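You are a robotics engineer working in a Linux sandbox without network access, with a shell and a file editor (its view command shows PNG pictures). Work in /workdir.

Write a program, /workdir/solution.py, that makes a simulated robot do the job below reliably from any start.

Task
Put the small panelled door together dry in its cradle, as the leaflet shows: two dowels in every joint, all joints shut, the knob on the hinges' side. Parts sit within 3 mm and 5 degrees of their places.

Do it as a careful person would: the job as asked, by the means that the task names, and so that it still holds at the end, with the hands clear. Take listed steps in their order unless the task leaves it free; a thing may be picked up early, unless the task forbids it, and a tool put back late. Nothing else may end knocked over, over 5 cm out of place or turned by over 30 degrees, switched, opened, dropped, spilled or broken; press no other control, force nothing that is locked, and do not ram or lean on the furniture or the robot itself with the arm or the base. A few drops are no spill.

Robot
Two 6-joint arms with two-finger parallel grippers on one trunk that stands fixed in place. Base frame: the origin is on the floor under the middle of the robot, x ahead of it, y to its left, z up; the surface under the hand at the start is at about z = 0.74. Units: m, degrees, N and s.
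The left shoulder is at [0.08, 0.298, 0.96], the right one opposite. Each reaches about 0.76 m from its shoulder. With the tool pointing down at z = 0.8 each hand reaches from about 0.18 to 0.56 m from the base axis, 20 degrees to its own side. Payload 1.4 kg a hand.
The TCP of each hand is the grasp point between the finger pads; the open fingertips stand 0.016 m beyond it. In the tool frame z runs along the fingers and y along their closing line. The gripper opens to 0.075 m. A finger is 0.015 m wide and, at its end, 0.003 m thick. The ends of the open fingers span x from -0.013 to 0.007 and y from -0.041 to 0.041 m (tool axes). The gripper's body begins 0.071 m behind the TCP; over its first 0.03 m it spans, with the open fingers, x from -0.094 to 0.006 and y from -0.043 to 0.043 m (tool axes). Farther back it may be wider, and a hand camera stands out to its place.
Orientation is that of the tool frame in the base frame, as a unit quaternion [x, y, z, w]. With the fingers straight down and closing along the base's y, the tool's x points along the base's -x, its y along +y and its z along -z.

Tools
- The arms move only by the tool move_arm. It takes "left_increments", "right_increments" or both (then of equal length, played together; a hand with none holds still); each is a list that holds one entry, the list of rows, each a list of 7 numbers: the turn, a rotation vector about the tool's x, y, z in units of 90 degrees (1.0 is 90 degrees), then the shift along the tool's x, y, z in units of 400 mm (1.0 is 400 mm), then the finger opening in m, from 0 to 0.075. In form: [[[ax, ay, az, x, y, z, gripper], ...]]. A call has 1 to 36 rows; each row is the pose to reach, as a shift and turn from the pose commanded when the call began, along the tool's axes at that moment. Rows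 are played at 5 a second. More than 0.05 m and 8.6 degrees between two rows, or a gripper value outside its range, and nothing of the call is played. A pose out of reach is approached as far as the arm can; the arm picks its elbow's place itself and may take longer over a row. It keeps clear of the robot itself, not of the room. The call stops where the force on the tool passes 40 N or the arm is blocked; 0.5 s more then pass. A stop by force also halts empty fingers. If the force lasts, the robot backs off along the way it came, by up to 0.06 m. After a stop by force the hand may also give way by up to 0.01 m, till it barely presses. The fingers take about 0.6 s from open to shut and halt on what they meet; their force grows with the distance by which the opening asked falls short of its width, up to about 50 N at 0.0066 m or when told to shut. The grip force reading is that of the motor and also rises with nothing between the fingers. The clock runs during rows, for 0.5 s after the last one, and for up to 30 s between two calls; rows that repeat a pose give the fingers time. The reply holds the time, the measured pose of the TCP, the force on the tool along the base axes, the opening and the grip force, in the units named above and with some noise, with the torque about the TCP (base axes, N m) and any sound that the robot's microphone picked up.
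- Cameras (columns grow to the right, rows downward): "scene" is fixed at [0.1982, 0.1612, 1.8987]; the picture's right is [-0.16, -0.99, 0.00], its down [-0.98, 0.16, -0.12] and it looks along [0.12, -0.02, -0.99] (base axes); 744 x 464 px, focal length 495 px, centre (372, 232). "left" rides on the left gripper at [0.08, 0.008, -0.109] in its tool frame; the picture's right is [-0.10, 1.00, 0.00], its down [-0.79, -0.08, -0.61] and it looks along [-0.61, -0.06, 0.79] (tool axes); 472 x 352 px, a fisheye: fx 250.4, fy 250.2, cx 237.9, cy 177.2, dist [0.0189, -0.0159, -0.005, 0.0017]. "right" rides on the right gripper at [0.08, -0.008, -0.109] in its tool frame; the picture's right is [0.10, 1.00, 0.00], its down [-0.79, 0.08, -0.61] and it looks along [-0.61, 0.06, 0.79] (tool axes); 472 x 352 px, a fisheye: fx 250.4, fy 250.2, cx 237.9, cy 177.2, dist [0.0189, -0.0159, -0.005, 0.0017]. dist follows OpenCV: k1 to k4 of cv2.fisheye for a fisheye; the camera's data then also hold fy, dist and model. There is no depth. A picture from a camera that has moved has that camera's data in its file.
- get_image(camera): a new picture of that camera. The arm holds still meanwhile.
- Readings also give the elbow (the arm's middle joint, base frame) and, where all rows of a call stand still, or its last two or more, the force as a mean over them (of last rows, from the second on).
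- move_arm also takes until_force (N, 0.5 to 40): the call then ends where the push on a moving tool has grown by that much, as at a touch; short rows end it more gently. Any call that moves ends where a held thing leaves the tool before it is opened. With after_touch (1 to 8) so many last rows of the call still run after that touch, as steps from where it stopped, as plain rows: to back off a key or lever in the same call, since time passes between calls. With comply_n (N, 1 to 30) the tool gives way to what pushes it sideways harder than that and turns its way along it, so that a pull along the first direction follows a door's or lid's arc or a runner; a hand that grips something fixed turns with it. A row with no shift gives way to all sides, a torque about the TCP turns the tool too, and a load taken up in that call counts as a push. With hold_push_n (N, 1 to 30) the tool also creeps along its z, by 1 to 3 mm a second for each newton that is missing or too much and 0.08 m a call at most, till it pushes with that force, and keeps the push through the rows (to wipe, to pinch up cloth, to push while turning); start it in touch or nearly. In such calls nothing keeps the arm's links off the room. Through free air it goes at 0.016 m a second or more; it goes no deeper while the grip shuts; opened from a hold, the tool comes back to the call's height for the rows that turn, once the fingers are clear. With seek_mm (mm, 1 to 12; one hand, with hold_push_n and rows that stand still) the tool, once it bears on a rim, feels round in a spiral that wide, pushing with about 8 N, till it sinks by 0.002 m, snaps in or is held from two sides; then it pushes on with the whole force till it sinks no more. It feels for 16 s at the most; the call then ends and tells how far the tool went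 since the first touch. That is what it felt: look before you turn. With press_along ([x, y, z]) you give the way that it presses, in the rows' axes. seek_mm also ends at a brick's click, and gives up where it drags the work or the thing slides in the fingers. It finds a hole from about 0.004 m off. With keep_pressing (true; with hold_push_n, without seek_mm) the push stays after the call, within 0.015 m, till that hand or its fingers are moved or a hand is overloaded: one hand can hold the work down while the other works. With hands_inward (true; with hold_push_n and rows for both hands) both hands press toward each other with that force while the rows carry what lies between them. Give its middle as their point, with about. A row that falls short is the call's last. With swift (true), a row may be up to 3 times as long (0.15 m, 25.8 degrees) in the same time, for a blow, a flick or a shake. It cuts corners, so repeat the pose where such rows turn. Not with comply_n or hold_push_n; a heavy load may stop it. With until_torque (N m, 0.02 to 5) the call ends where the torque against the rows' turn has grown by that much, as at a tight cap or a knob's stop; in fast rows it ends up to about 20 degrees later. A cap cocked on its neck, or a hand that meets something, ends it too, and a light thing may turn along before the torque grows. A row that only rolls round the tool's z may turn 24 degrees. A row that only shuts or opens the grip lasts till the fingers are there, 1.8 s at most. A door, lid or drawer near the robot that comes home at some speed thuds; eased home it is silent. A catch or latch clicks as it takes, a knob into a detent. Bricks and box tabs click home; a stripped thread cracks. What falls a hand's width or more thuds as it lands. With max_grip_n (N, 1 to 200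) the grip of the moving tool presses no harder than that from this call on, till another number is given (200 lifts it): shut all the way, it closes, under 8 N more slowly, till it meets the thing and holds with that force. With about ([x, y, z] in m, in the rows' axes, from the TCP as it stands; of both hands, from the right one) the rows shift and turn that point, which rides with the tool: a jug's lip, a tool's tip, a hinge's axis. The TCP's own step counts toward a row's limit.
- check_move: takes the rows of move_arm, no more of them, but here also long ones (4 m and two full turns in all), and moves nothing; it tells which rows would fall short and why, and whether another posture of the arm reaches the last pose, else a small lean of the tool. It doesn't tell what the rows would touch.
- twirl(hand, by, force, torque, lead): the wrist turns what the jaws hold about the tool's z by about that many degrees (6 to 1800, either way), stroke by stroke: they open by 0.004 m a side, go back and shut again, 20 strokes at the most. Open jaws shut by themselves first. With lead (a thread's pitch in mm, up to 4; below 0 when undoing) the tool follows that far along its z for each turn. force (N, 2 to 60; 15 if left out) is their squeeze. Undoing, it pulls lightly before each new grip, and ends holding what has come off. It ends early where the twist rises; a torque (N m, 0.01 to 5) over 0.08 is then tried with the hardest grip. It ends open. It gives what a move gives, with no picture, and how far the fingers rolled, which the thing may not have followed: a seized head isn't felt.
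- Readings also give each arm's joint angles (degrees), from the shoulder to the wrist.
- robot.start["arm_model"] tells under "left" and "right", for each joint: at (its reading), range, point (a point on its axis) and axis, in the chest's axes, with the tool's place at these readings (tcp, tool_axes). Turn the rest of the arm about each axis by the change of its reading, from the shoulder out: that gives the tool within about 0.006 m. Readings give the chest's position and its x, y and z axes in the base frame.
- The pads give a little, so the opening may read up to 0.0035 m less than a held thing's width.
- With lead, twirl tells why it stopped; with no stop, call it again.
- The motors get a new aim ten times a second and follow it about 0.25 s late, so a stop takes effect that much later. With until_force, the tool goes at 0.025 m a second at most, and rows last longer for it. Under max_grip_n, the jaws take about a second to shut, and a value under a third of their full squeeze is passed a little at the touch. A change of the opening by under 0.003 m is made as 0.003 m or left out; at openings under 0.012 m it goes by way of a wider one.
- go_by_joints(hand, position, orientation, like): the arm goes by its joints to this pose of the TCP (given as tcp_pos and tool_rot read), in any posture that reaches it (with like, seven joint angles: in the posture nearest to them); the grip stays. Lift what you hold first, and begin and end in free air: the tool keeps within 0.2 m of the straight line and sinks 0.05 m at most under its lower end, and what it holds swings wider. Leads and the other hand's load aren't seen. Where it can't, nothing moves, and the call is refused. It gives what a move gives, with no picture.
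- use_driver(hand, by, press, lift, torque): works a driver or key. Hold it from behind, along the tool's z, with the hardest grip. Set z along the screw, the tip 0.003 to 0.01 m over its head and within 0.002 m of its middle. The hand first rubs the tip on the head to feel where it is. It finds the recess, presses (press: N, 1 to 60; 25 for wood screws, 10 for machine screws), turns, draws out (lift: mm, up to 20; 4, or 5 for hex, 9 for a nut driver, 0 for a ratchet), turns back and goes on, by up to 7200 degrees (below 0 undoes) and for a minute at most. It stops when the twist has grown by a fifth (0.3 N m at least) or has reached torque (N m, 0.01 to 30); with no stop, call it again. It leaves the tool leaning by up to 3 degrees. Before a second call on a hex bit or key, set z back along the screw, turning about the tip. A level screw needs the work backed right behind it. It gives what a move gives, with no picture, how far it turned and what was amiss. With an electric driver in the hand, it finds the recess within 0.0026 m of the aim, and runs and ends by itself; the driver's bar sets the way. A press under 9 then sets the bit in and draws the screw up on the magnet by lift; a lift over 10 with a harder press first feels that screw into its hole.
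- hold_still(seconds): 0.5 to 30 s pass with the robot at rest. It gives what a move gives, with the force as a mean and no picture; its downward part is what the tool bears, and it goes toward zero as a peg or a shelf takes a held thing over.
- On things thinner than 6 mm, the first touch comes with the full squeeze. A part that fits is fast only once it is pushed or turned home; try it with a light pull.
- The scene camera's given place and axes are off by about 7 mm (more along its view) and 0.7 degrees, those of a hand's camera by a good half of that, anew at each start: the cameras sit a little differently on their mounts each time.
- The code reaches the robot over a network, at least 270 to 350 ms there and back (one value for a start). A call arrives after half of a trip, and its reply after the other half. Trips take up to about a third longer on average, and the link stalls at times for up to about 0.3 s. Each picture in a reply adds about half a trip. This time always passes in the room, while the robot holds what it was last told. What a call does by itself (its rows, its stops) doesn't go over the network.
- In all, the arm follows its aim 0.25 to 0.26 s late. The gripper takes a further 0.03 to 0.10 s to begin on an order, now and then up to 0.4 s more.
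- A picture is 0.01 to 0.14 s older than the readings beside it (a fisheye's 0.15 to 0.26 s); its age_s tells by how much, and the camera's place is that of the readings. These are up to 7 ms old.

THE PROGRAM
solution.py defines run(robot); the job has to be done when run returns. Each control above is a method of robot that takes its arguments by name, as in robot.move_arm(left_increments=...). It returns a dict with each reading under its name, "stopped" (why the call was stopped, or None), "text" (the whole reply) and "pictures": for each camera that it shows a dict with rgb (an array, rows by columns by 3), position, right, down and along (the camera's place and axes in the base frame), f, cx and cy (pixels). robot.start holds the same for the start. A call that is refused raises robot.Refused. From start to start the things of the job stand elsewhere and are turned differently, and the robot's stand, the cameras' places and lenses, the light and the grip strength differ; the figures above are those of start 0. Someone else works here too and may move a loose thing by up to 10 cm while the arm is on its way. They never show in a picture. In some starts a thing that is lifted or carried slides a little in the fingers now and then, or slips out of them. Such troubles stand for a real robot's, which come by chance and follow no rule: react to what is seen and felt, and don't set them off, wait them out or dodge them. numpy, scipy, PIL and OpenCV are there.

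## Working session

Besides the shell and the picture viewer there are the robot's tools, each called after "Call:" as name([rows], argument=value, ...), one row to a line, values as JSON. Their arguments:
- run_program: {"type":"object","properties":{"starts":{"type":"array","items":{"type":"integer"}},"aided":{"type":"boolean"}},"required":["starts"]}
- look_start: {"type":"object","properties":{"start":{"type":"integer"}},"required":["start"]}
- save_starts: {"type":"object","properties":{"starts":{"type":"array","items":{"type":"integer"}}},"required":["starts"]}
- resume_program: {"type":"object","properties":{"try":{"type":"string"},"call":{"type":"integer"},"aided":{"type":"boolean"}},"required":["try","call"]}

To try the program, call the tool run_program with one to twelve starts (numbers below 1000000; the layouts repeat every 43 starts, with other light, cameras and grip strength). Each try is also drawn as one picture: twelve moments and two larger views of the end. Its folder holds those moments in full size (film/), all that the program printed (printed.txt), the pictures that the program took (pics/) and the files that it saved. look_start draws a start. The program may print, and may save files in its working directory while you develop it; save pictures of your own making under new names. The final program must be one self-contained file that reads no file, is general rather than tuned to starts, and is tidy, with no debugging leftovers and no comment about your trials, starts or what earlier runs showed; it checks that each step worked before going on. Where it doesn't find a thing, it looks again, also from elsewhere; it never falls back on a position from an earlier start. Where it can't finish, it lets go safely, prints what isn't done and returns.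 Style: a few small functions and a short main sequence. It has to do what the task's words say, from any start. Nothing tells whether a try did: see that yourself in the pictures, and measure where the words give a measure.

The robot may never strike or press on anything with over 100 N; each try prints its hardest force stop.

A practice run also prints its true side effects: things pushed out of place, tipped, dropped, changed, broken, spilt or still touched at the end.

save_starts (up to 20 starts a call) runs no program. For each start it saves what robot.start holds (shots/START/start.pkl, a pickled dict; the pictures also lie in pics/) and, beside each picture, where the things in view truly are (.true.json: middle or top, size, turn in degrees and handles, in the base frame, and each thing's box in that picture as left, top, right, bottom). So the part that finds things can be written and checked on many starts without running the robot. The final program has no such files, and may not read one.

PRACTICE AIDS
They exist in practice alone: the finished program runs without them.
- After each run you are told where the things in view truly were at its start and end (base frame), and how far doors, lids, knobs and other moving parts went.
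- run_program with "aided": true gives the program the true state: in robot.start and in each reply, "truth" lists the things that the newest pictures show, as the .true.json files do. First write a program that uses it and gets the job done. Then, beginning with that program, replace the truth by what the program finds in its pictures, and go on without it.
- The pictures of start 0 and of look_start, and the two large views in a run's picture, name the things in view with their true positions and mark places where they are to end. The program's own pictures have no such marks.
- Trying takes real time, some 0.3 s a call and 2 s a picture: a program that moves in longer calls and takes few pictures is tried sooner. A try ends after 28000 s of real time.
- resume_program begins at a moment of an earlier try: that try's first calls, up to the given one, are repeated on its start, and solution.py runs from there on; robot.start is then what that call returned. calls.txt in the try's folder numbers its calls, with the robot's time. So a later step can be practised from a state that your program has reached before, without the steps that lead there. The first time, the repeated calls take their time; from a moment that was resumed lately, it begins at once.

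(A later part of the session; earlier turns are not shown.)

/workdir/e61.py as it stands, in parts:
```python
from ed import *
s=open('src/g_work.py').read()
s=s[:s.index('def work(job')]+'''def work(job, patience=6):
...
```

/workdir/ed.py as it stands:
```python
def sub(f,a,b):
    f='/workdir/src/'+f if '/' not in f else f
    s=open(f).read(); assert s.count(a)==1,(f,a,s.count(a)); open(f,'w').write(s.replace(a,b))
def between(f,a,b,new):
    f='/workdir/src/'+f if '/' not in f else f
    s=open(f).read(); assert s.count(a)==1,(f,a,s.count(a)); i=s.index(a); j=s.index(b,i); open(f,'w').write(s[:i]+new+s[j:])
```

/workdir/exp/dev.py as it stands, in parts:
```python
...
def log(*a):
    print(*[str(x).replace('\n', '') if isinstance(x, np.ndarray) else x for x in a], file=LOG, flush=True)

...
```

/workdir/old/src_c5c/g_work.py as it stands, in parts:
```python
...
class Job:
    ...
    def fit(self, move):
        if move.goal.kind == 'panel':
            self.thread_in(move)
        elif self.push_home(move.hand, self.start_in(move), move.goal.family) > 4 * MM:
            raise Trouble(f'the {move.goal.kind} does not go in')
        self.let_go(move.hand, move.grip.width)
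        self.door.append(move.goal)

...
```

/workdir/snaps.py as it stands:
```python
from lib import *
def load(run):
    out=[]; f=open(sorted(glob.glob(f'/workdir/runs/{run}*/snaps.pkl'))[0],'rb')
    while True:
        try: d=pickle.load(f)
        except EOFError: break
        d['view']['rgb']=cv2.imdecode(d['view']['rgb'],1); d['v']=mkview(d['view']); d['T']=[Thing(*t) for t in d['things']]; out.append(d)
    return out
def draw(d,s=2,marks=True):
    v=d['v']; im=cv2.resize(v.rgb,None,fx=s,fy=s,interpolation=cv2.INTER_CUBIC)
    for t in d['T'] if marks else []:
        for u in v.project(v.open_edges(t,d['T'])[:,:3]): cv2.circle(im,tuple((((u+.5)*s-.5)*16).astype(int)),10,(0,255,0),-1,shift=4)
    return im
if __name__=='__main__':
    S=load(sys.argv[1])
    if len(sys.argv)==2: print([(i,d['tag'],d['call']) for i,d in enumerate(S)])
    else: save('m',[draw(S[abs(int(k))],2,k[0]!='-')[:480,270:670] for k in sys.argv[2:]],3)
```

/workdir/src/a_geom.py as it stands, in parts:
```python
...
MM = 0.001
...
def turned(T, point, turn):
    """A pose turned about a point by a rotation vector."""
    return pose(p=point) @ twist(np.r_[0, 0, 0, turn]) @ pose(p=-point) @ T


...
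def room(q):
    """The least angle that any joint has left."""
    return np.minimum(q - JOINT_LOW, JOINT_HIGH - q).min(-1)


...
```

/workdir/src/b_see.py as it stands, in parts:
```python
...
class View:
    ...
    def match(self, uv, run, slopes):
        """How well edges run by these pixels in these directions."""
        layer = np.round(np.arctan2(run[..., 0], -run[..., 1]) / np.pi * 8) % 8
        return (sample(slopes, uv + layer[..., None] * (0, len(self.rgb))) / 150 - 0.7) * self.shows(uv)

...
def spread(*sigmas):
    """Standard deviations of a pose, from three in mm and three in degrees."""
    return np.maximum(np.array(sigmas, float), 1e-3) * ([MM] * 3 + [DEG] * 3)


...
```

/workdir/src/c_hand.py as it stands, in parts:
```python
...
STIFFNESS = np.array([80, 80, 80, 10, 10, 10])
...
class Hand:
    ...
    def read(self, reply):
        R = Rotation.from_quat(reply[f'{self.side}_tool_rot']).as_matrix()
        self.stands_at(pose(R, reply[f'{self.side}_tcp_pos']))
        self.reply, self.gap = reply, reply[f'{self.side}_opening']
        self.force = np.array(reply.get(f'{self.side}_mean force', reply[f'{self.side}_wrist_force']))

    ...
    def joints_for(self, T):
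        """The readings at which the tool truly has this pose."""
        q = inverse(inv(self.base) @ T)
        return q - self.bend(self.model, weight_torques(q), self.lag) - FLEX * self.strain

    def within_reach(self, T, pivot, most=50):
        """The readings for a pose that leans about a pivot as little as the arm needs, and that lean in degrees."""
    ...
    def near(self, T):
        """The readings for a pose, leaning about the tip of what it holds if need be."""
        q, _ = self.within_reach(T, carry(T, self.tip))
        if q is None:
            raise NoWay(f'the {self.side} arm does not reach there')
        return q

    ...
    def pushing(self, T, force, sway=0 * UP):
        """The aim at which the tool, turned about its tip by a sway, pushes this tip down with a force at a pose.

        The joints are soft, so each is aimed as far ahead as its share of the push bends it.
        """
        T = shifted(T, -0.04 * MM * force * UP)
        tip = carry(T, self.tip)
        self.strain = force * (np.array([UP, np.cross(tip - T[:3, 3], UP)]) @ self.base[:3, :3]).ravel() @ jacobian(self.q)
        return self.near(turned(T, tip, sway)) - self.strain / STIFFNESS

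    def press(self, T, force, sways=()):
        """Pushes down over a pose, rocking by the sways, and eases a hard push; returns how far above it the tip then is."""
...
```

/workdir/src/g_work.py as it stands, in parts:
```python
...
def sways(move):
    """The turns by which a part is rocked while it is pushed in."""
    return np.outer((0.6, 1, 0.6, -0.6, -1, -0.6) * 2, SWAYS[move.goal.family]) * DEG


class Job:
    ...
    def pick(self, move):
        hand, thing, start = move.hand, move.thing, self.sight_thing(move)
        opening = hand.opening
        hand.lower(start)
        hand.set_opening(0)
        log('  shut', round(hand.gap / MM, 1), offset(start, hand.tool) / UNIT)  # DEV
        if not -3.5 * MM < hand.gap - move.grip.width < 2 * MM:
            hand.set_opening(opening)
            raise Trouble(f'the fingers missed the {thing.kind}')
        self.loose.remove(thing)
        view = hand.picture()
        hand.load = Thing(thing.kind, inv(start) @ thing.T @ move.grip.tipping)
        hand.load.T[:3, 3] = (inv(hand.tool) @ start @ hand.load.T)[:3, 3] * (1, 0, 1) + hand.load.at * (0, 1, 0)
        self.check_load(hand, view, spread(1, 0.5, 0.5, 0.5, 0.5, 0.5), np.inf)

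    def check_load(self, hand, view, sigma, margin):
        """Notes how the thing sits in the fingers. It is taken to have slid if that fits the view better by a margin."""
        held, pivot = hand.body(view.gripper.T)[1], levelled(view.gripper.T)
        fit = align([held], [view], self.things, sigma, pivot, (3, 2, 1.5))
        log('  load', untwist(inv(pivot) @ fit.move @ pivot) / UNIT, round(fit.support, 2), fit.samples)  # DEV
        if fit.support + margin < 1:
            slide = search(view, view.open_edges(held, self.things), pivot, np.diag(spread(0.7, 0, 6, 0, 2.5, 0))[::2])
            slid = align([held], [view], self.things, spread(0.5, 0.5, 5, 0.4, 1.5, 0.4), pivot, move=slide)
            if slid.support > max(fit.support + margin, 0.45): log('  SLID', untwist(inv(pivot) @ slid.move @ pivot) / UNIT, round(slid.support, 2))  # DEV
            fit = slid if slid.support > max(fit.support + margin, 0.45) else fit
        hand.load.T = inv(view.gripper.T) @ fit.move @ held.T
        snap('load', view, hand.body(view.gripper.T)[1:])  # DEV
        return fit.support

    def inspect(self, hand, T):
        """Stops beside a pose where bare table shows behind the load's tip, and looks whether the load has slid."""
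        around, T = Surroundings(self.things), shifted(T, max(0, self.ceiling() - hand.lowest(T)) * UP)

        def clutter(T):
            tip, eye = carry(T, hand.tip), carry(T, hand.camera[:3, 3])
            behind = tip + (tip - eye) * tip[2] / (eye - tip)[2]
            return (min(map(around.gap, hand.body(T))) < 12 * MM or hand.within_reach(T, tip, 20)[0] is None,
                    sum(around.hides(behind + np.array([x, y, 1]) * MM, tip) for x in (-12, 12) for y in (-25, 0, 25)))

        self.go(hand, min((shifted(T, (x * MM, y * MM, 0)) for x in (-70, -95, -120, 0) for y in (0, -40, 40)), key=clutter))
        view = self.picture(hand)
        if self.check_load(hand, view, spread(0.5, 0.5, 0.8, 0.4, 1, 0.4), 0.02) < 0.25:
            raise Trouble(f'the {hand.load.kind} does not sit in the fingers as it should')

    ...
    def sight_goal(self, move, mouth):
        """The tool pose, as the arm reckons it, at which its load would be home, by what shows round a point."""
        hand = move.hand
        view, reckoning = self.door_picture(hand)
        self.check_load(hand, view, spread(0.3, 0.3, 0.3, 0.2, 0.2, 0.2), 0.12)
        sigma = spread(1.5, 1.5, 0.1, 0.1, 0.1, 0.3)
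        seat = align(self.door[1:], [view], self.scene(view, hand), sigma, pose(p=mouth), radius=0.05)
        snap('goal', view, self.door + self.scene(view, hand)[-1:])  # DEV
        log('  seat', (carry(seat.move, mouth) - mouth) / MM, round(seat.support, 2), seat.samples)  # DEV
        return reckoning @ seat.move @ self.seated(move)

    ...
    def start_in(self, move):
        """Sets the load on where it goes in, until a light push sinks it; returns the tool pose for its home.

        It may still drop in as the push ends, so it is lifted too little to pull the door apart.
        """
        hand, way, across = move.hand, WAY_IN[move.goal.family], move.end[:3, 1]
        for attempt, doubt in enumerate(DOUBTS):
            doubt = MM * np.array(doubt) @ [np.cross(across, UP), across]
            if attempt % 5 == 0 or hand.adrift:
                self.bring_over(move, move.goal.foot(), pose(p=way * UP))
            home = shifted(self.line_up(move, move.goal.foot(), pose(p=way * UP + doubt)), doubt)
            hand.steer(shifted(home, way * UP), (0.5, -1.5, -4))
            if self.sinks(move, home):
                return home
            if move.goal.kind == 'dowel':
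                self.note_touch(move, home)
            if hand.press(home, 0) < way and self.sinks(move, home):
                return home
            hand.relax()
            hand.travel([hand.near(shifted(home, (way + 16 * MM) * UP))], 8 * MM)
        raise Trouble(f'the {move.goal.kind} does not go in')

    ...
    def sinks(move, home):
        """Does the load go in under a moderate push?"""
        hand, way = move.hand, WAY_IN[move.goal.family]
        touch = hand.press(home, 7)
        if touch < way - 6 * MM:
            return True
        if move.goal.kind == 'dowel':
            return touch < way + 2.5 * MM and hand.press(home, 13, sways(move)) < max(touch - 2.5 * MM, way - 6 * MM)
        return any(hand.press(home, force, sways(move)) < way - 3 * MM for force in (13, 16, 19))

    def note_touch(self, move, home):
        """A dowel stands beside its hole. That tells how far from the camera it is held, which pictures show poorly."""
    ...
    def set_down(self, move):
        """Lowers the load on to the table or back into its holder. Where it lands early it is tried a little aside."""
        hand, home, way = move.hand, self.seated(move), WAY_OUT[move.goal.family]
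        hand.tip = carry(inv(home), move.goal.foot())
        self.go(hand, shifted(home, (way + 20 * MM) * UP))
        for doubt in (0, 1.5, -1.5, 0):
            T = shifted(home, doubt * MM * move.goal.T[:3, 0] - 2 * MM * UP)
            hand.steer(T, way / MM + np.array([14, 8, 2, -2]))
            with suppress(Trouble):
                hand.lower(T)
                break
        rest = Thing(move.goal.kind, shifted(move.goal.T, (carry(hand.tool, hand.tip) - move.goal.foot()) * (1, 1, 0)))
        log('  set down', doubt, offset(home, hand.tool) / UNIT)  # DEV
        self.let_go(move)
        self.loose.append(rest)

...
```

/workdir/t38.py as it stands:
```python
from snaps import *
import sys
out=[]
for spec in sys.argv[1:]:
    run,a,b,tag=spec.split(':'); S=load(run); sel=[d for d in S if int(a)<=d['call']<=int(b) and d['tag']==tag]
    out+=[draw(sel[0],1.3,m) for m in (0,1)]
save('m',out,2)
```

View /workdir/v/m.png

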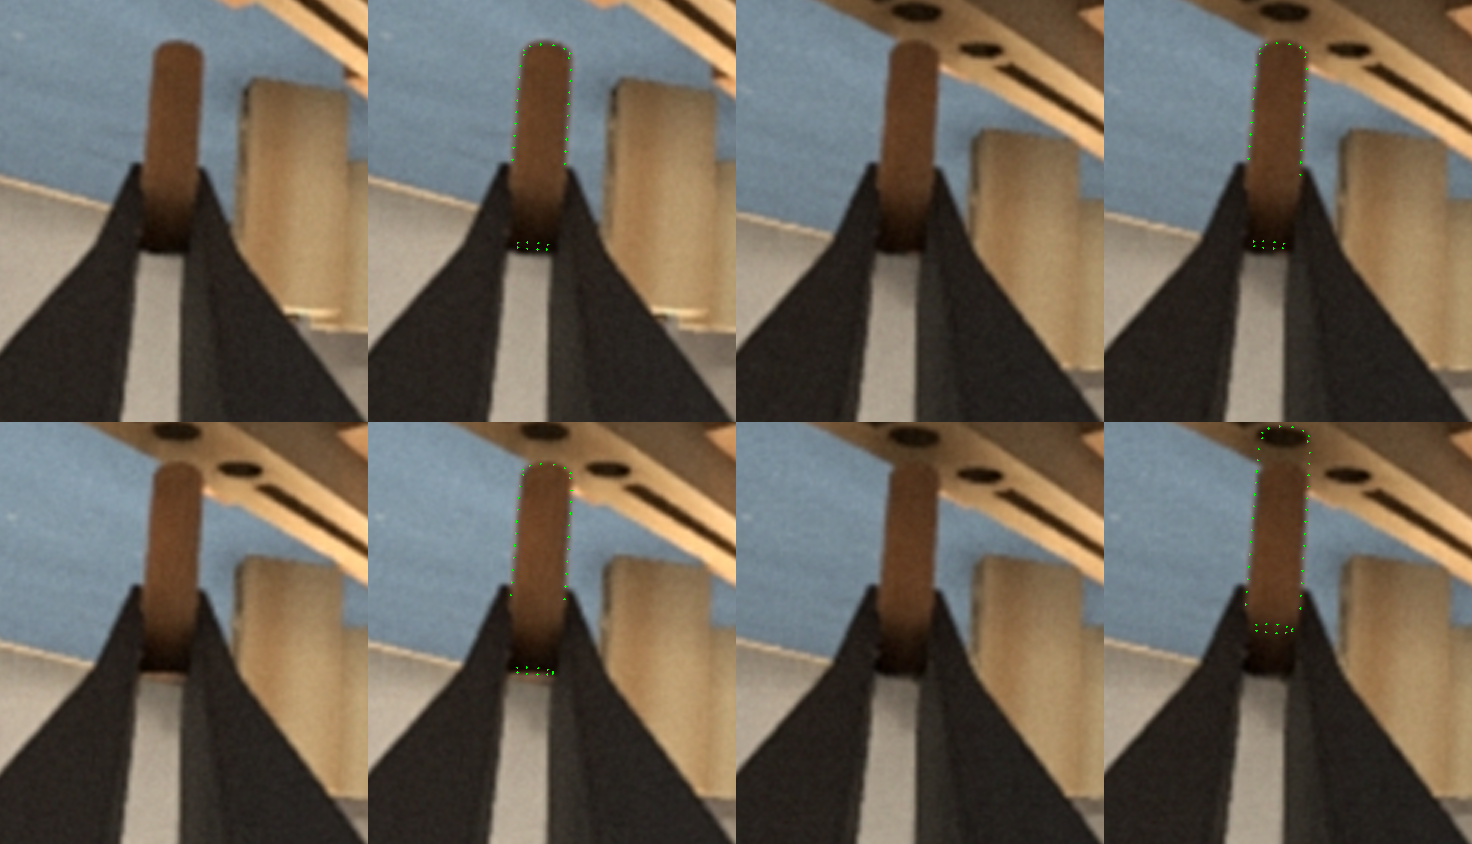

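```bash
cd /workdir && cat > t66.py <<'E'
import re,sys,glob,numpy as np
for f in sorted(sum([glob.glob(f'runs/{r}_start*/log.txt') for r in sys.argv[1:]],[])):
    txt=open(f).read()
    for blk in re.split(r'\n(?=(?:AGAIN )?MOVE)',txt)[1:]:
        h=blk.split('\n')[0]
        blk=blk.split('== checkpoint')[0].split('TROUBLE')[0]
        L=[l for l in blk.split('\n') if not l.startswith('    ')]
        for i,l in enumerate(L):
            m=re.match(r'  SLID \[([^\]]*)\] ([\d.]+)',l)
            if m and abs(float(m[1].split()[2]))>2.5:
                at_door=L[i-2].startswith('  locate')
                last=[x for x in L if x.startswith(('  press','  feed'))][-1:]
                print(f.split('/')[1],' '.join(h.split()[1:5])[:28],'DOOR' if at_door else 'table',m[1].split()[2],L[i-1].split()[-2:],m[2],last[0][:34] if last else '')
E
python t66.py 042 044 045
```

```text
042_start54 @393 left middle rail table -3.7 ['0.48', '167'] 0.79   press 0 0 [0.9 0.2 0.5] [ 0.1 -0
042_start54 @630 left panel [-151.1 table -3.7 ['0.67', '135'] 0.73   feed 121 [ 0.9 -0.4  6.2] [-0.1 
042_start54 @680 left panel [-98.1 table -3.4 ['0.51', '133'] 0.65   feed 121 [ 1.4 -1.3  5.4] [-0.1 
042_start64 @787 right dowel [ table 6.8 ['0.31', '25'] 0.36 
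042_start69 @376 left middle rail table -4.3 ['0.59', '168'] 0.8   press 0 0 [-0.6  1.9  0.2] [-0. 
042_start69 @873 left panel [-54.7 table -4.6 ['0.38', '137'] 0.49   feed 115 [ 0.  -0.8 13.6] [ 0.  
042_start69 @873 left panel [-54.7 table 2.7 ['0.49', '139'] 0.51   feed 115 [ 0.  -0.8 13.6] [ 0.  
042_start69 @873 left panel [-54.7 table 2.8 ['0.53', '132'] 0.61   feed 115 [ 0.  -0.8 13.6] [ 0.  
042_start69 @873 left panel [-54.7 table 3.1 ['0.69', '117'] 0.75   feed 115 [ 0.  -0.8 13.6] [ 0.  
042_start75 @431 left end rail table -6.6 ['0.59', '198'] 0.73 
042_start75 @505 right panel [-200.7 table -3.6 ['0.73', '122'] 0.76   feed 14 [1.5 0.4 6.4] [ 1.3 -2.5
042_start75 @505 right panel [-200.7 table -4.8 ['0.68', '135'] 0.74   feed 14 [1.5 0.4 6.4] [ 1.3 -2.5
042_start77 @501 left panel [-69.1 table -6.3 ['0.59', '158'] 0.68   feed 121 [0.5 0.1 7.3] [-0.1 -0.
042_start79 @440 left end rail table -3.1 ['0.62', '143'] 0.72   press 0 0 [ 0.6 -1.4  0.3] [-0.8
042_start79 @525 left panel [-183.9 table -4.2 ['0.63', '107'] 0.69   feed 4.5 [2.1 0.3 5.4] [-0.8 -1.
042_start79 @525 left panel [-183.9 table -7.6 ['0.56', '97'] 0.69   feed 4.5 [2.1 0.3 5.4] [-0.8 -1.
044_start105 @323 right middle rail table -2.7 ['0.57', '164'] 0.63   press 0 0 [-0.2  0.2  0.2] [-0. 
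044_start105 @468 right end rail table 2.8 ['0.51', '159'] 0.81   press 0 0 [-0.4 -0.4  0.4] [ 0.1
044_start111 @476 left panel [ table -6.4 ['0.63', '141'] 0.68   feed 121 [0.3 0.  4.6] [-0.  -0.
044_start113 @339 left end rail table -14.3 ['0.7', '223'] 0.85   press 0 0 [-0.2 -3.3  4.6] [-1.1
044_start113 @414 left middle rail table -24.9 ['0.34', '166'] 0.8   press 0 0 [ 2.  -1.8  1.4] [-0.5
044_start113 @514 left panel [-186.6 table -6.5 ['0.63', '135'] 0.71   feed 121 [ 0.2 -0.2  6.9] [ 0.  
044_start119 @313 left end rail table -3.7 ['0.48', '150'] 0.63   press 0 0 [ 0.4 -1.5  1.4] [-0.8
044_start119 @384 left end rail table 2.7 ['0.54', '156'] 0.77   press 0 0 [ 0.4 -0.2  1.4] [-0.1
044_start121 @723 right dowel [ DOOR 26.2 ['0.28', '25'] 0.46   press 0 0 [-1.5 -1.1 17.4] [-0.3
044_start89 @743 left end rail table -29.8 ['0.32', '155'] 0.84 
044_start89 @986 left panel [-42.4 table -4.1 ['0.59', '101'] 0.75   feed 95.0 [-0.7 -0.3 -0.2] [ 0.1
045_start101 @109 left dowel [123.6 DOOR -5. ['0.33', '20'] 0.6   press 0 0 [ 3.2 -0.7  0.3] [-0.2
045_start118 @78 right dowel [ table 2.6 ['0.53', '17'] 0.76   press 0 0 [-0.3 -0.   0.7] [ 0.1
045_start123 @313 left middle rail table -4.1 ['0.55', '168'] 0.78   press 0 0 [-0.9  0.5  0.9] [ 0. 
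045_start123 @388 left end rail table -3.2 ['0.57', '157'] 0.75   press 0 0 [0.2 0.  0.1] [ 0.2  0
045_start123 @688 right dowel [ table -2.6 ['0.42', '33'] 0.5   press 0 0 [ 1.3 -0.1 -3.2] [ 0.1
045_start124 @116 right dowel [ table 4.3 ['0.46', '34'] 0.68   press 0 0 [-0.8 -1.   2.4] [-0.3
045_start124 @192 right dowel [ DOOR -7.9 ['0.58', '38'] 0.7   press 19 12 [10.9 10.1 11. ] [ 2
045_start124 @612 left middle rail table -6.2 ['0.42', '166'] 0.75   press 0 0 [ 0.3 -0.5  1.1] [-0.1
045_start126 @664 right dowel [ table 4.2 ['0.37', '24'] 0.77   press 0 0 [-0.5 -1.8  6.2] [-0.9
045_start127 @78 right dowel [-213.9 table 3.4 ['0.53', '13'] 0.69   press 0 0 [-0.4 -0.6 -0.1] [ 0.3
045_start127 @287 left dowel [-112.6 table 4.8 ['0.51', '30'] 0.82   press 0 0 [-0.7  0.1  3.2] [-0.3
045_start132 @330 right dowel [139. table 3.8 ['0.65', '31'] 0.87 
045_start132 @566 left panel [-36.3 table -3.9 ['0.48', '108'] 0.61   feed 121 [-2.2 -1.9  2.9] [-0.2 
045_start138 @385 left middle rail table -4.8 ['0.64', '200'] 0.81   press 0 0 [-0.1 -2.8 -0.1] [-0.5
045_start138 @420 left end rail table -5.5 ['0.58', '84'] 0.78 
045_start138 @504 left panel [-101. table -12.4 ['0.59', '100'] 0.65   feed 95.0 [ 1.3 -0.9  2.5] [-0.4
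045_start138 @860 right dowel [ table -2.8 ['0.42', '28'] 0.75 
```

```bash
cd /workdir && python - <<'E'
from ed import *
sub('src/c_hand.py','''        return self.near(turned(T, tip, sway)) - self.strain / STIFFNESS
''','''        q, _ = self.within_reach(T, tip, 10)
        q, swing = self.joints_for(T) if q is None else q, self.joints_for(turned(T, tip, sway)) - self.joints_for(T)
        return q + swing * next((share for share in (1, 0.5) if room(q + share * swing) > 0), 0) - self.strain / STIFFNESS
''')
sub('src/g_work.py','''        self.check_load(hand, view, spread(1, 0.5, 0.5, 0.5, 0.5, 0.5), np.inf)

    def check_load(self, hand, view, sigma, margin):
        """Notes how the thing sits in the fingers. It is taken to have slid if that fits the view better by a margin."""
''','''        self.check_load(hand, view, spread(1, 0.5, 0.5, 0.5, 0.5, 0.5))

    def check_load(self, hand, view, sigma, carried=False):
        """Notes how the thing sits in the fingers. Once carried, it is taken to have slid if that fits the view better."""
''')
sub('src/g_work.py','''        if fit.support + margin < 1:
''','''        if carried:
''')
sub('src/g_work.py','''            if slid.support > max(fit.support + margin, 0.45): log(''','''            if slid.support > max(fit.support + 0.02, 0.45): log(''')
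sub('src/g_work.py','''            fit = slid if slid.support > max(fit.support + margin, 0.45) else fit
''','''            fit = slid if slid.support > max(fit.support + 0.02, 0.45) else fit
''')
sub('src/g_work.py','''spread(0.5, 0.5, 0.8, 0.4, 1, 0.4), 0.02) < 0.25''','''spread(0.5, 0.5, 0.8, 0.4, 1, 0.4), carried=True) < 0.25''')
sub('src/g_work.py','''spread(0.3, 0.3, 0.3, 0.2, 0.2, 0.2), 0.12)''','''spread(0.3, 0.3, 0.3, 0.2, 0.2, 0.2))''')
sub('src/g_work.py','''            return touch < way + 2.5 * MM and hand.press(home, 13, sways(move)) < max(touch - 2.5 * MM, way - 6 * MM)
''','''            forces = [force for force, limit in ((13, 2.5), (16, -4)) if touch < way + limit * MM]
            return any(hand.press(home, force, sways(move)) < max(touch - 2.5 * MM, way - 6 * MM) for force in forces)
''')
sub('src/g_work.py','''                self.note_touch(move, home)
''','''                with suppress(Trouble):
                    self.note_touch(move, home)
''')
E
grep -n "def room" -B12 -A8 src/a_geom.py; for s in 138 127 107; do echo "=== $s"; ./L 045_start$s | grep 'MOVE\|TROUBLE\|!!' | grep -B1 'TROUBLE\|!!' | cut -c1-170; done
```

```text
148-    ahead, left, up = np.moveaxis(T[..., :3, :3] * (-1, 1, -1), (-2, -1), (0, 1))
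149-    ahead, left = np.cos(turn) * ahead + np.sin(turn) * left, np.cos(turn) * left - np.sin(turn) * ahead
150-    pitch = np.arctan2(ahead[2], up[2])
151-    out, high = np.hypot(x, y) - 0.02 + 0.074 * np.sin(pitch), z + 0.074 * np.cos(pitch)
152-    upper, lower = 0.264, np.hypot(0.245, 0.06)
153-    bend = np.arccos(np.clip((out ** 2 + high ** 2 - upper ** 2 - lower ** 2) / (2 * upper * lower), -1, 1))
154-    shoulder = np.arctan2(out, high) - np.arctan2(lower * np.sin(bend), upper + lower * np.cos(bend))
155-    elbow = bend - np.arctan2(0.245, 0.06)
156-    return np.array([turn, shoulder, elbow, pitch - shoulder - elbow,
157-                     np.arcsin(np.clip(-left[2], -1, 1)), np.arctan2(left[0], left[1])]).T
158-
159-
160:def room(q):
161-    """The least angle that any joint has left."""
162-    return np.minimum(q - JOINT_LOW, JOINT_HIGH - q).min(-1)
163-
164-
165-def weight_torques(q):
166-    """About what each joint bears of the arm's own weight."""
167-    T, points, axes = links(q)
168-    centres = np.vstack([(points[1:5] + points[2:6]) / 2, carry(T, [-0.035, 0, -0.095])])
=== 138
MOVE @974 left knob stile [-134.7  -60.4   22.5] yaw -89 pitch 45 -> [  0.    0.  177.5] yaw -90 pitch 45 cost 7.3
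TROUBLE things round the knob stile are not where they were @ 983 
MOVE @1070 left knob stile [-198.9   -7.7   22.5] yaw 92 pitch -30 -> [  0.    0.  177.5] yaw 90 pitch -30 cost 7.1
TROUBLE the fingers have landed on something @ 1079 
MOVE @1170 left knob stile [-198.8   -7.7   22.5] yaw -88 pitch 45 -> [  0.    0.  177.5] yaw -90 pitch 45 cost 7.4
TROUBLE the door does not show as it should @ 1211 
=== 127
MOVE @409 right middle rail [-213.1  100.2   55. ] yaw -21 pitch -0 -> table [-114.5  -61.3   55. ] yaw 45 pitch -0 cost 15.7
   !! 423 stopped in row 5 (right hand): the held thing left the tool; the commanded pose is now the measured one []
TROUBLE the middle rail has slipped from the fingers @ 423 
MOVE @514 right middle rail [-203.1   96.5   55. ] yaw 161 pitch 40 -> [  0.   0. 100.] yaw -0 pitch 40 cost 6.1
   !! 529 stopped in row 5 (right hand): the held thing left the tool; the commanded pose is now the measured one []
TROUBLE the middle rail has slipped from the fingers @ 529 
=== 107
MOVE @78 right dowel [  90.6 -263.     9.4] yaw 11 pitch 28 -> [   0. -136.   45.] yaw -60 pitch -46 cost 11.6
TROUBLE the fingers missed the dowel @ 90 
--
MOVE @226 right dowel [  84.6 -238.    10.6] yaw 8 pitch 27 -> [ 0. 11. 45.] yaw -60 pitch -46 cost 14.5
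TROUBLE the fingers missed the dowel @ 239 
--
MOVE @1000 left dowel [ -96.5 -185.7   20. ] yaw -60 pitch 20 -> [  0. 114. 155.] yaw -75 pitch 20 cost 3.7
TROUBLE things round the dowel are not where they were @ 1008 
```

```bash
cd /workdir && awk '/^MOVE @1170 /{f=1} f' runs/045_start138/log.txt | grep -v '^      \|^  sight' | cut -c1-150 | head -40; for s in "127 409" "127 514" "107 78" "107 226"; do set -- $s; echo "=== $s"; awk "/^MOVE @$2 /{f=1;print;next} /^MOVE|^TROUBLE/{f=0} f" runs/045_start$1/log.txt | grep -v '^      \|^  sight\|^  locate\|^  seat' | cut -c1-140 | head -14; done
```

```text
MOVE @1170 left knob stile [-198.8   -7.7   22.5] yaw -88 pitch 45 -> [  0.    0.  177.5] yaw -90 pitch 45 cost 7.4
    route 0 [0. 7.] [ 0. 10. 10. 10. 20. 20. 20. 20. 20. 20. 20. 20. 20. 20. 10.  0.  0.  0. 10. 10. 10. 10.] least 29
  hover [ 1.1 -1.1 -1.1  0.2  0.   0. ] 0.96 113
  shut 23.5 [ 3.7  1.   4.5  1.3 -0.1  1.4]
  truth new 1185 knob stile [338. 162. 763.] -86.0 0
  load [ 0.1 -0.6  0.1 -0.1 -0.3  0.9] 0.52 106
    route 0 [74.2  0. ] [0. 0. 0. 0. 0. 0. 0. 0. 0. 0. 0. 0. 0. 0. 0. 0. 0. 0.] least 30
  load [-0.   0.4 -0.4  0.1  0.2  0.3] 0.55 109
    route 0 [0. 0.] [ 0.  0.  0. 10. 10. 10. 10. 10. 10. 10. 10. 10. 10.] least 30
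  locate [-0.  0.  0. -0. -0. -0.] 0.0 0
  locate [-0. -0. -0. -0.  0. -0.] 0.0 0
  locate [ 0.  0.  0.  0. -0. -0.] 0.0 0
  trouble in a move: the door does not show as it should
    route 0 [ 0.  31.6] [20. 20. 20. 30. 30. 40. 40. 40. 50. 50. 60. 60. 60. 40. 20. 10.  0.  0.  0.  0.  0.  0.  0.  0.  0.  0.  0.] least 30
    route 0.06 [ 0.  31.6] [20. 20. 20. 30. 30. 30. 10.  0.  0.  0.  0.  0.  0.  0.  0.  0.  0.  0.  0.  0.  0.  0.  0.  0.  0.  0.  0.] least 30
  set down 0 [ 2.9  0.3  0.9  1.  -0.2  0.7]
TROUBLE the door does not show as it should @ 1211 
FINISHED False
    route 0 [151.8   0. ] [0. 0. 0. 0. 0. 0. 0. 0. 0. 0. 0. 0. 0. 0. 0. 0. 0. 0. 0. 0. 0. 0. 0. 0.] least 30
END [['knob stile']]
=== 127 409
MOVE @409 right middle rail [-213.1  100.2   55. ] yaw -21 pitch -0 -> table [-114.5  -61.3   55. ] yaw 45 pitch -0 cost 15.7
    route 0 [49.2 23.2] [20. 20. 20. 20. 20. 20. 20.  0.  0.  0.  0.  0.  0.  0.  0.  0.  0.  0.] least 30
  truth new 413 end rail [ 394. -105.  840.] 90.0 0
  hover [-0.8  1.2 -0.4  0.   0.1  0.4] 0.86 122
    grooves [0.9 0.8]
  shades middle rail [89.2 87.4]
  shut 49.0 [-1.2 -0.2 -2.1  0.   0.3  0.2]
  load [-0.6  0.2  0.1  0.1 -0.1 -0.2] 0.76 104
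    route 0 [151.6   0. ] [1.3 1.3 1.3 1.  0.8 0.6 0.5 0.3 0.1 0.  0.  0.  0.  0.  0.  0.  0.  0.  0.  0.  0.  0. ] least 30
   !! 423 stopped in row 5 (right hand): the held thing left the tool; the commanded pose is now the measured one []
  trouble in a move: the middle rail has slipped from the fingers
=== 127 514
MOVE @514 right middle rail [-203.1   96.5   55. ] yaw 161 pitch 40 -> [  0.   0. 100.] yaw -0 pitch 40 cost 6.1
    route 0 [0. 0.] [0. 0. 0. 0. 0. 0. 0. 0. 0. 0. 0. 0. 0. 0. 0. 0. 0. 0. 0. 0. 0. 0. 0. 0. 0. 0. 0. 0. 0.] least 29
    route 0 [ 0.  23.1] [ 0.  0.  0.  0.  0.  0.  0.  0.  0.  0.  0.  0.  0.  0.  0.  0.  0.  0.  0.  0.  0.  0.  0. 10. 10. 10. 10. 10.  0.
  hover [-0.1  0.1 -0.3  0.  -0.1  0.4] 0.86 167
    grooves [0.9 0.8]
  shades middle rail [92.2 87.4]
  shut 49.6 [-0.2 -0.1  0.2 -0.2  0.  -0.2]
  load [-0.2 -0.   0.5 -0.1  0.   0.1] 0.88 166
    route 0 [151.   0.] [ 4.8  6.6  8.1  9.7 11.6 13.1 14.3 15.1 15.6 15.8 15.8 15.8 15.8 15.6 15.2 14.7 14.  13.3 12.6 11.8 11.2 11.5 11.8 
   !! 529 stopped in row 5 (right hand): the held thing left the tool; the commanded pose is now the measured one []
  trouble in a move: the middle rail has slipped from the fingers
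=== 107 78
MOVE @78 right dowel [  90.6 -263.     9.4] yaw 11 pitch 28 -> [   0. -136.   45.] yaw -60 pitch -46 cost 11.6
    route 0 [  0.  114.3] [0. 0. 0. 0. 0. 0. 0. 0. 0. 0. 0. 0. 0. 0. 0. 0.] least 30
  hover [ 0.2 -1.3 -0.3 13.1  3.8 -0.1] 0.86 42
  shut 0.0 [-0.6  2.1  0.6  0.8 -0.3  0.3]
  trouble in a move: the fingers missed the dowel
=== 107 226
MOVE @226 right dowel [  84.6 -238.    10.6] yaw 8 pitch 27 -> [ 0. 11. 45.] yaw -60 pitch -46 cost 14.5
    route 0 [112.6 113. ] [ 0.   0.   2.3  5.8  8.9 11.5 13.7 15.3 16.2 16.2 16.2 16.2 15.7 14.5 12.3  9.1  5. ] least 30
  truth new 230 dowel [395. -66. 786.] 87.0 179
  hover [ 0.7 -1.2 -0.2  8.3  2.5  1.9] 0.71 31
  shut 0.0 [ 0.8  1.1  0.4  0.2 -0.5 -0.1]
  trouble in a move: the fingers missed the dowel
```

```bash
cd /workdir && OMP_NUM_THREADS=1 python t38.py 045_start138:1170:1215:lost 045_start107:78:90:hover 045_start107:226:239:hover
```

```text
(no output)
```

View /workdir/v/m.png

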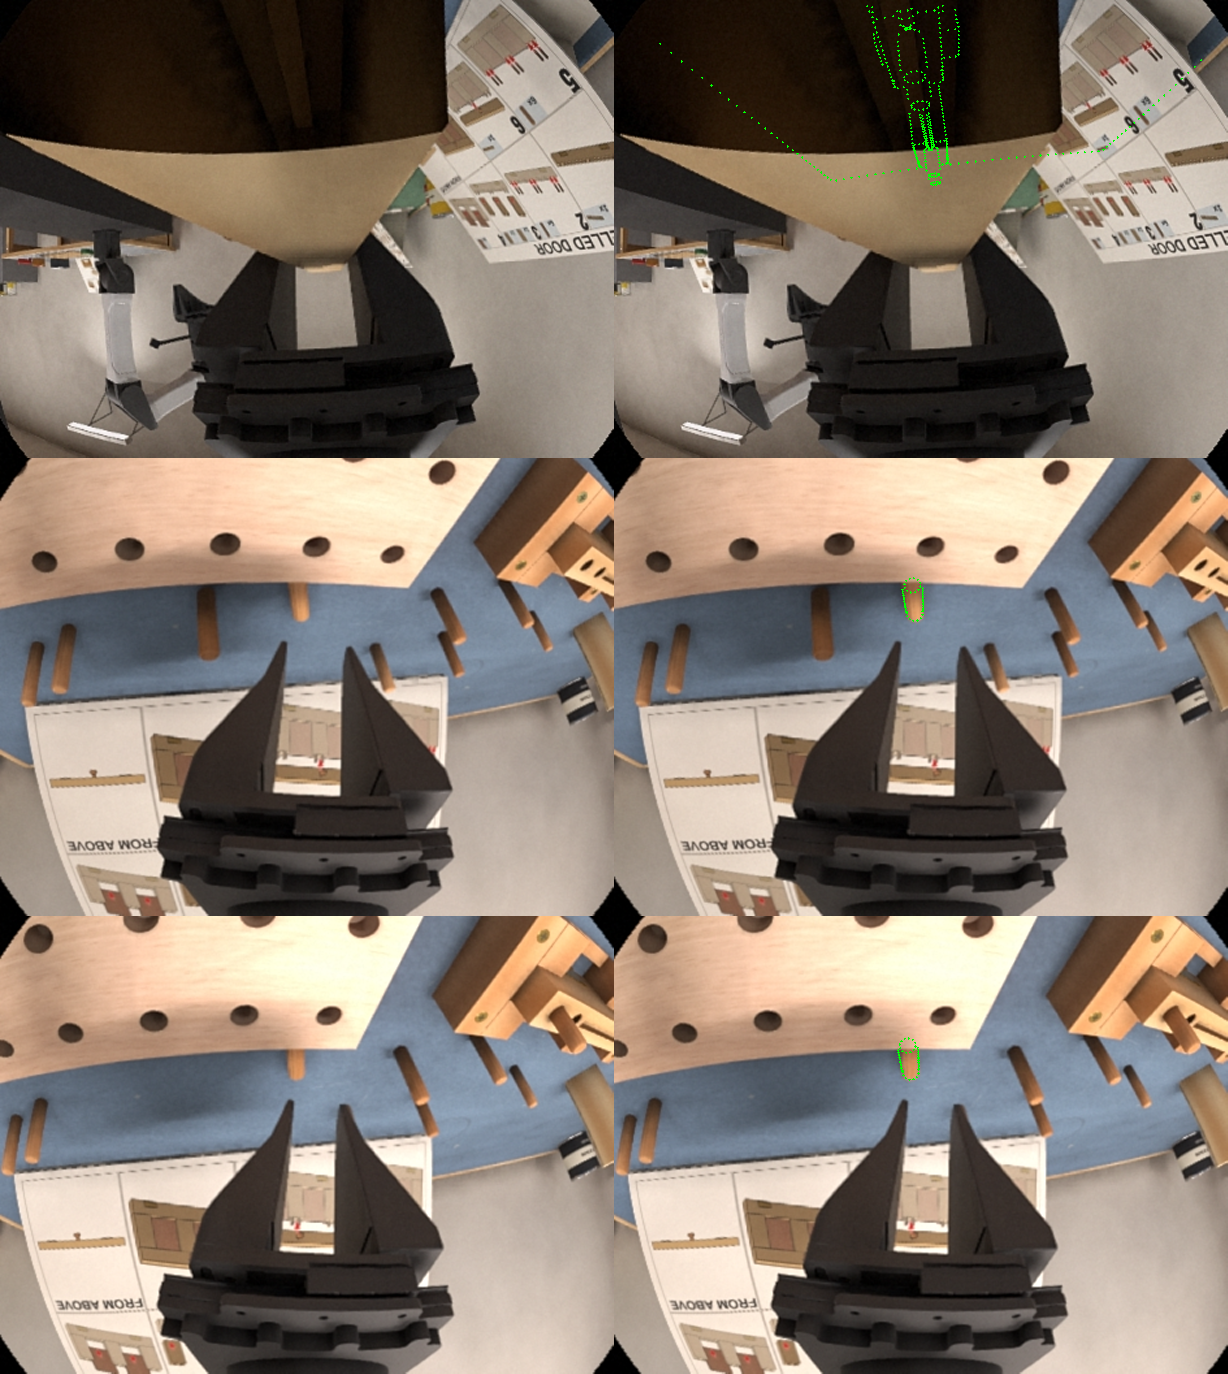

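```bash
cd /workdir && grep -h -A9 "MOVE.*knob stile.*177.5" runs/04[245]_start*/log.txt | grep -v '^    ' | awk '/MOVE/{printf "\n%s %s %s | ", $(NF-5),$(NF-4),$(NF-2)} /locate/{printf "%s/%s ", $(NF-1),$NF}' | sort | head -40; echo; cat > t67.py <<'E'
from snaps import *
S=load('045_start107')
for d in S:
    if d['tag']=='hover' and d['call'] in range(78,330):
        t=d['T'][0]; 
        if t.kind!='dowel': continue
        print(d['call'],(t.at/MM).round(1),t.T[:3,2].round(2))
tr=[d for d in S if d['tag']=='survey'][-1]['truth']
seen={}
for d in S:
    if d['call']<90:
        for t in d['truth'] or []:
            seen[(t['name'],tuple(np.round(t['centre'],3)))]=(t['yaw'],t['tilt'])
for k,v in seen.items():
    if 'dowel' in k[0] or 'crad' in k[0] or 'hinge' in k[0]: print(k,v)
E
OMP_NUM_THREADS=1 python t67.py; grep stock runs/045_start107/log.txt | cut -c1-700 | head -3
```

```text
yaw -90 -0 | 
yaw -90 -0 | 
yaw -90 -0 | 
yaw -90 -0 | 
yaw -90 -0 | 
yaw -90 -15 | 
yaw -90 -30 | 
yaw -90 -30 | 
yaw -90 -30 | 
yaw -90 -45 | 
yaw -90 15 | 
yaw -90 15 | 
yaw -90 15 | 
yaw -90 15 | 
yaw -90 19 | 
yaw -90 30 | 
yaw -90 30 | 
yaw -90 30 | 
yaw -90 30 | 
yaw -90 45 | 
yaw -90 45 | 
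yaw -90 45 | 
yaw -90 45 | 
yaw -90 45 | 
yaw -90 45 | 
yaw -90 45 | 
yaw -90 45 | 
yaw 90 -0 | 
yaw 90 -15 | 
yaw 90 -30 | 
yaw 90 15 | 

81 [  90.8 -264.2    9. ] [-0.91 -0.31  0.26]
173 [ 103.7 -330.4    5.1] [-0.53  0.85 -0.  ]
230 [  85.3 -239.3   10.4] [-0.92 -0.28  0.28]
('fluted dowel', (np.float64(0.532), np.float64(-0.055), np.float64(0.76))) (-41.0, 0)
('fluted dowel', (np.float64(0.46), np.float64(-0.046), np.float64(0.76))) (-28.0, 0)
('fluted dowel', (np.float64(0.487), np.float64(-0.243), np.float64(0.76))) (-32.0, 0)
('fluted dowel', (np.float64(0.249), np.float64(-0.196), np.float64(0.76))) (-160.0, 0)
('fluted dowel', (np.float64(0.481), np.float64(-0.098), np.float64(0.76))) (-62.0, 0)
('fluted dowel', (np.float64(0.249), np.float64(0.023), np.float64(0.76))) (1.0, 0)
('fluted dowel', (np.float64(0.549), np.float64(-0.114), np.float64(0.76))) (-137.0, 0)
('fluted dowel', (np.float64(0.236), np.float64(0.141), np.float64(0.76))) (-117.0, 0)
('fluted dowel', (np.float64(0.519), np.float64(-0.355), np.float64(0.76))) (20.0, 0)
('fluted dowel', (np.float64(0.486), np.float64(-0.193), np.float64(0.745))) (-72.0, 90)
('fluted dowel', (np.float64(0.493), np.float64(0.034), np.float64(0.76))) (-93.0, 0)
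stock [('lea', 225, -271, 10), ('rac', 20, -325, 11), ('kno', -194, -269, 23), ('sta', -100, 298, 14), ('pan', -83, 240, 66), ('pan', -116, 356, 66), ('mid', -90, 12, 55), ('end', 98, 119, 55), ('end', 83, 304, 55), ('dow', 97, -36, 21), ('dow', 137, -125, 21), ('dow', 86, -168, 21), ('dow', -146, -47, 20), ('dow', 65, -116, 20), ('dow', 92, -313, 21), ('dow', 154, -184, 21), ('dow', -159, 71, 20), ('dow', -146, -266, 20), ('dow', 112, -397, 20), ('dow', 124, -425, 21), ('dow', 91, -263, 9, 75)] 21 dowels 12
stock [('mid', -90, 12, 55), ('end', 99, 119, 55), ('end', 83, 304, 55), ('dow', 98, -36, 20), ('dow', 137, -125, 21), ('dow', 86, -168, 21), ('dow', -146, -47, 20), ('dow', 65, -116, 21), ('dow', 154, -184, 21), ('dow', -159, 71, 20), ('dow', -147, -266, 20), ('dow', 111, -396, 21), ('dow', 123, -424, 22), ('lea', 225, -270, 10), ('rac', 20, -325, 11), ('kno', -194, -269, 23), ('sta', -100, 298, 14), ('pan', -83, 240, 66), ('pan', -116, 356, 65), ('dow', 101, -330, 5, 90), ('dow', 85, -238, 11, 74)] 21 dowels 12
stock [('mid', -90, 12, 55), ('end', 99, 119, 55), ('end', 82, 303, 55), ('dow', 97, -36, 21), ('dow', 137, -125, 21), ('dow', 86, -168, 21), ('dow', -146, -47, 20), ('dow', 65, -116, 20), ('dow', 154, -184, 21), ('dow', -160, 71, 20), ('dow', -146, -266, 20), ('dow', 112, -396, 20), ('dow', 124, -425, 20), ('lea', 225, -271, 10), ('rac', 20, -325, 11), ('kno', -194, -269, 22), ('sta', -100, 298, 14), ('pan', -83, 241, 66), ('pan', -116, 356, 66), ('dow', 99, -225, 5, 90)] 20 dowels 11
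```

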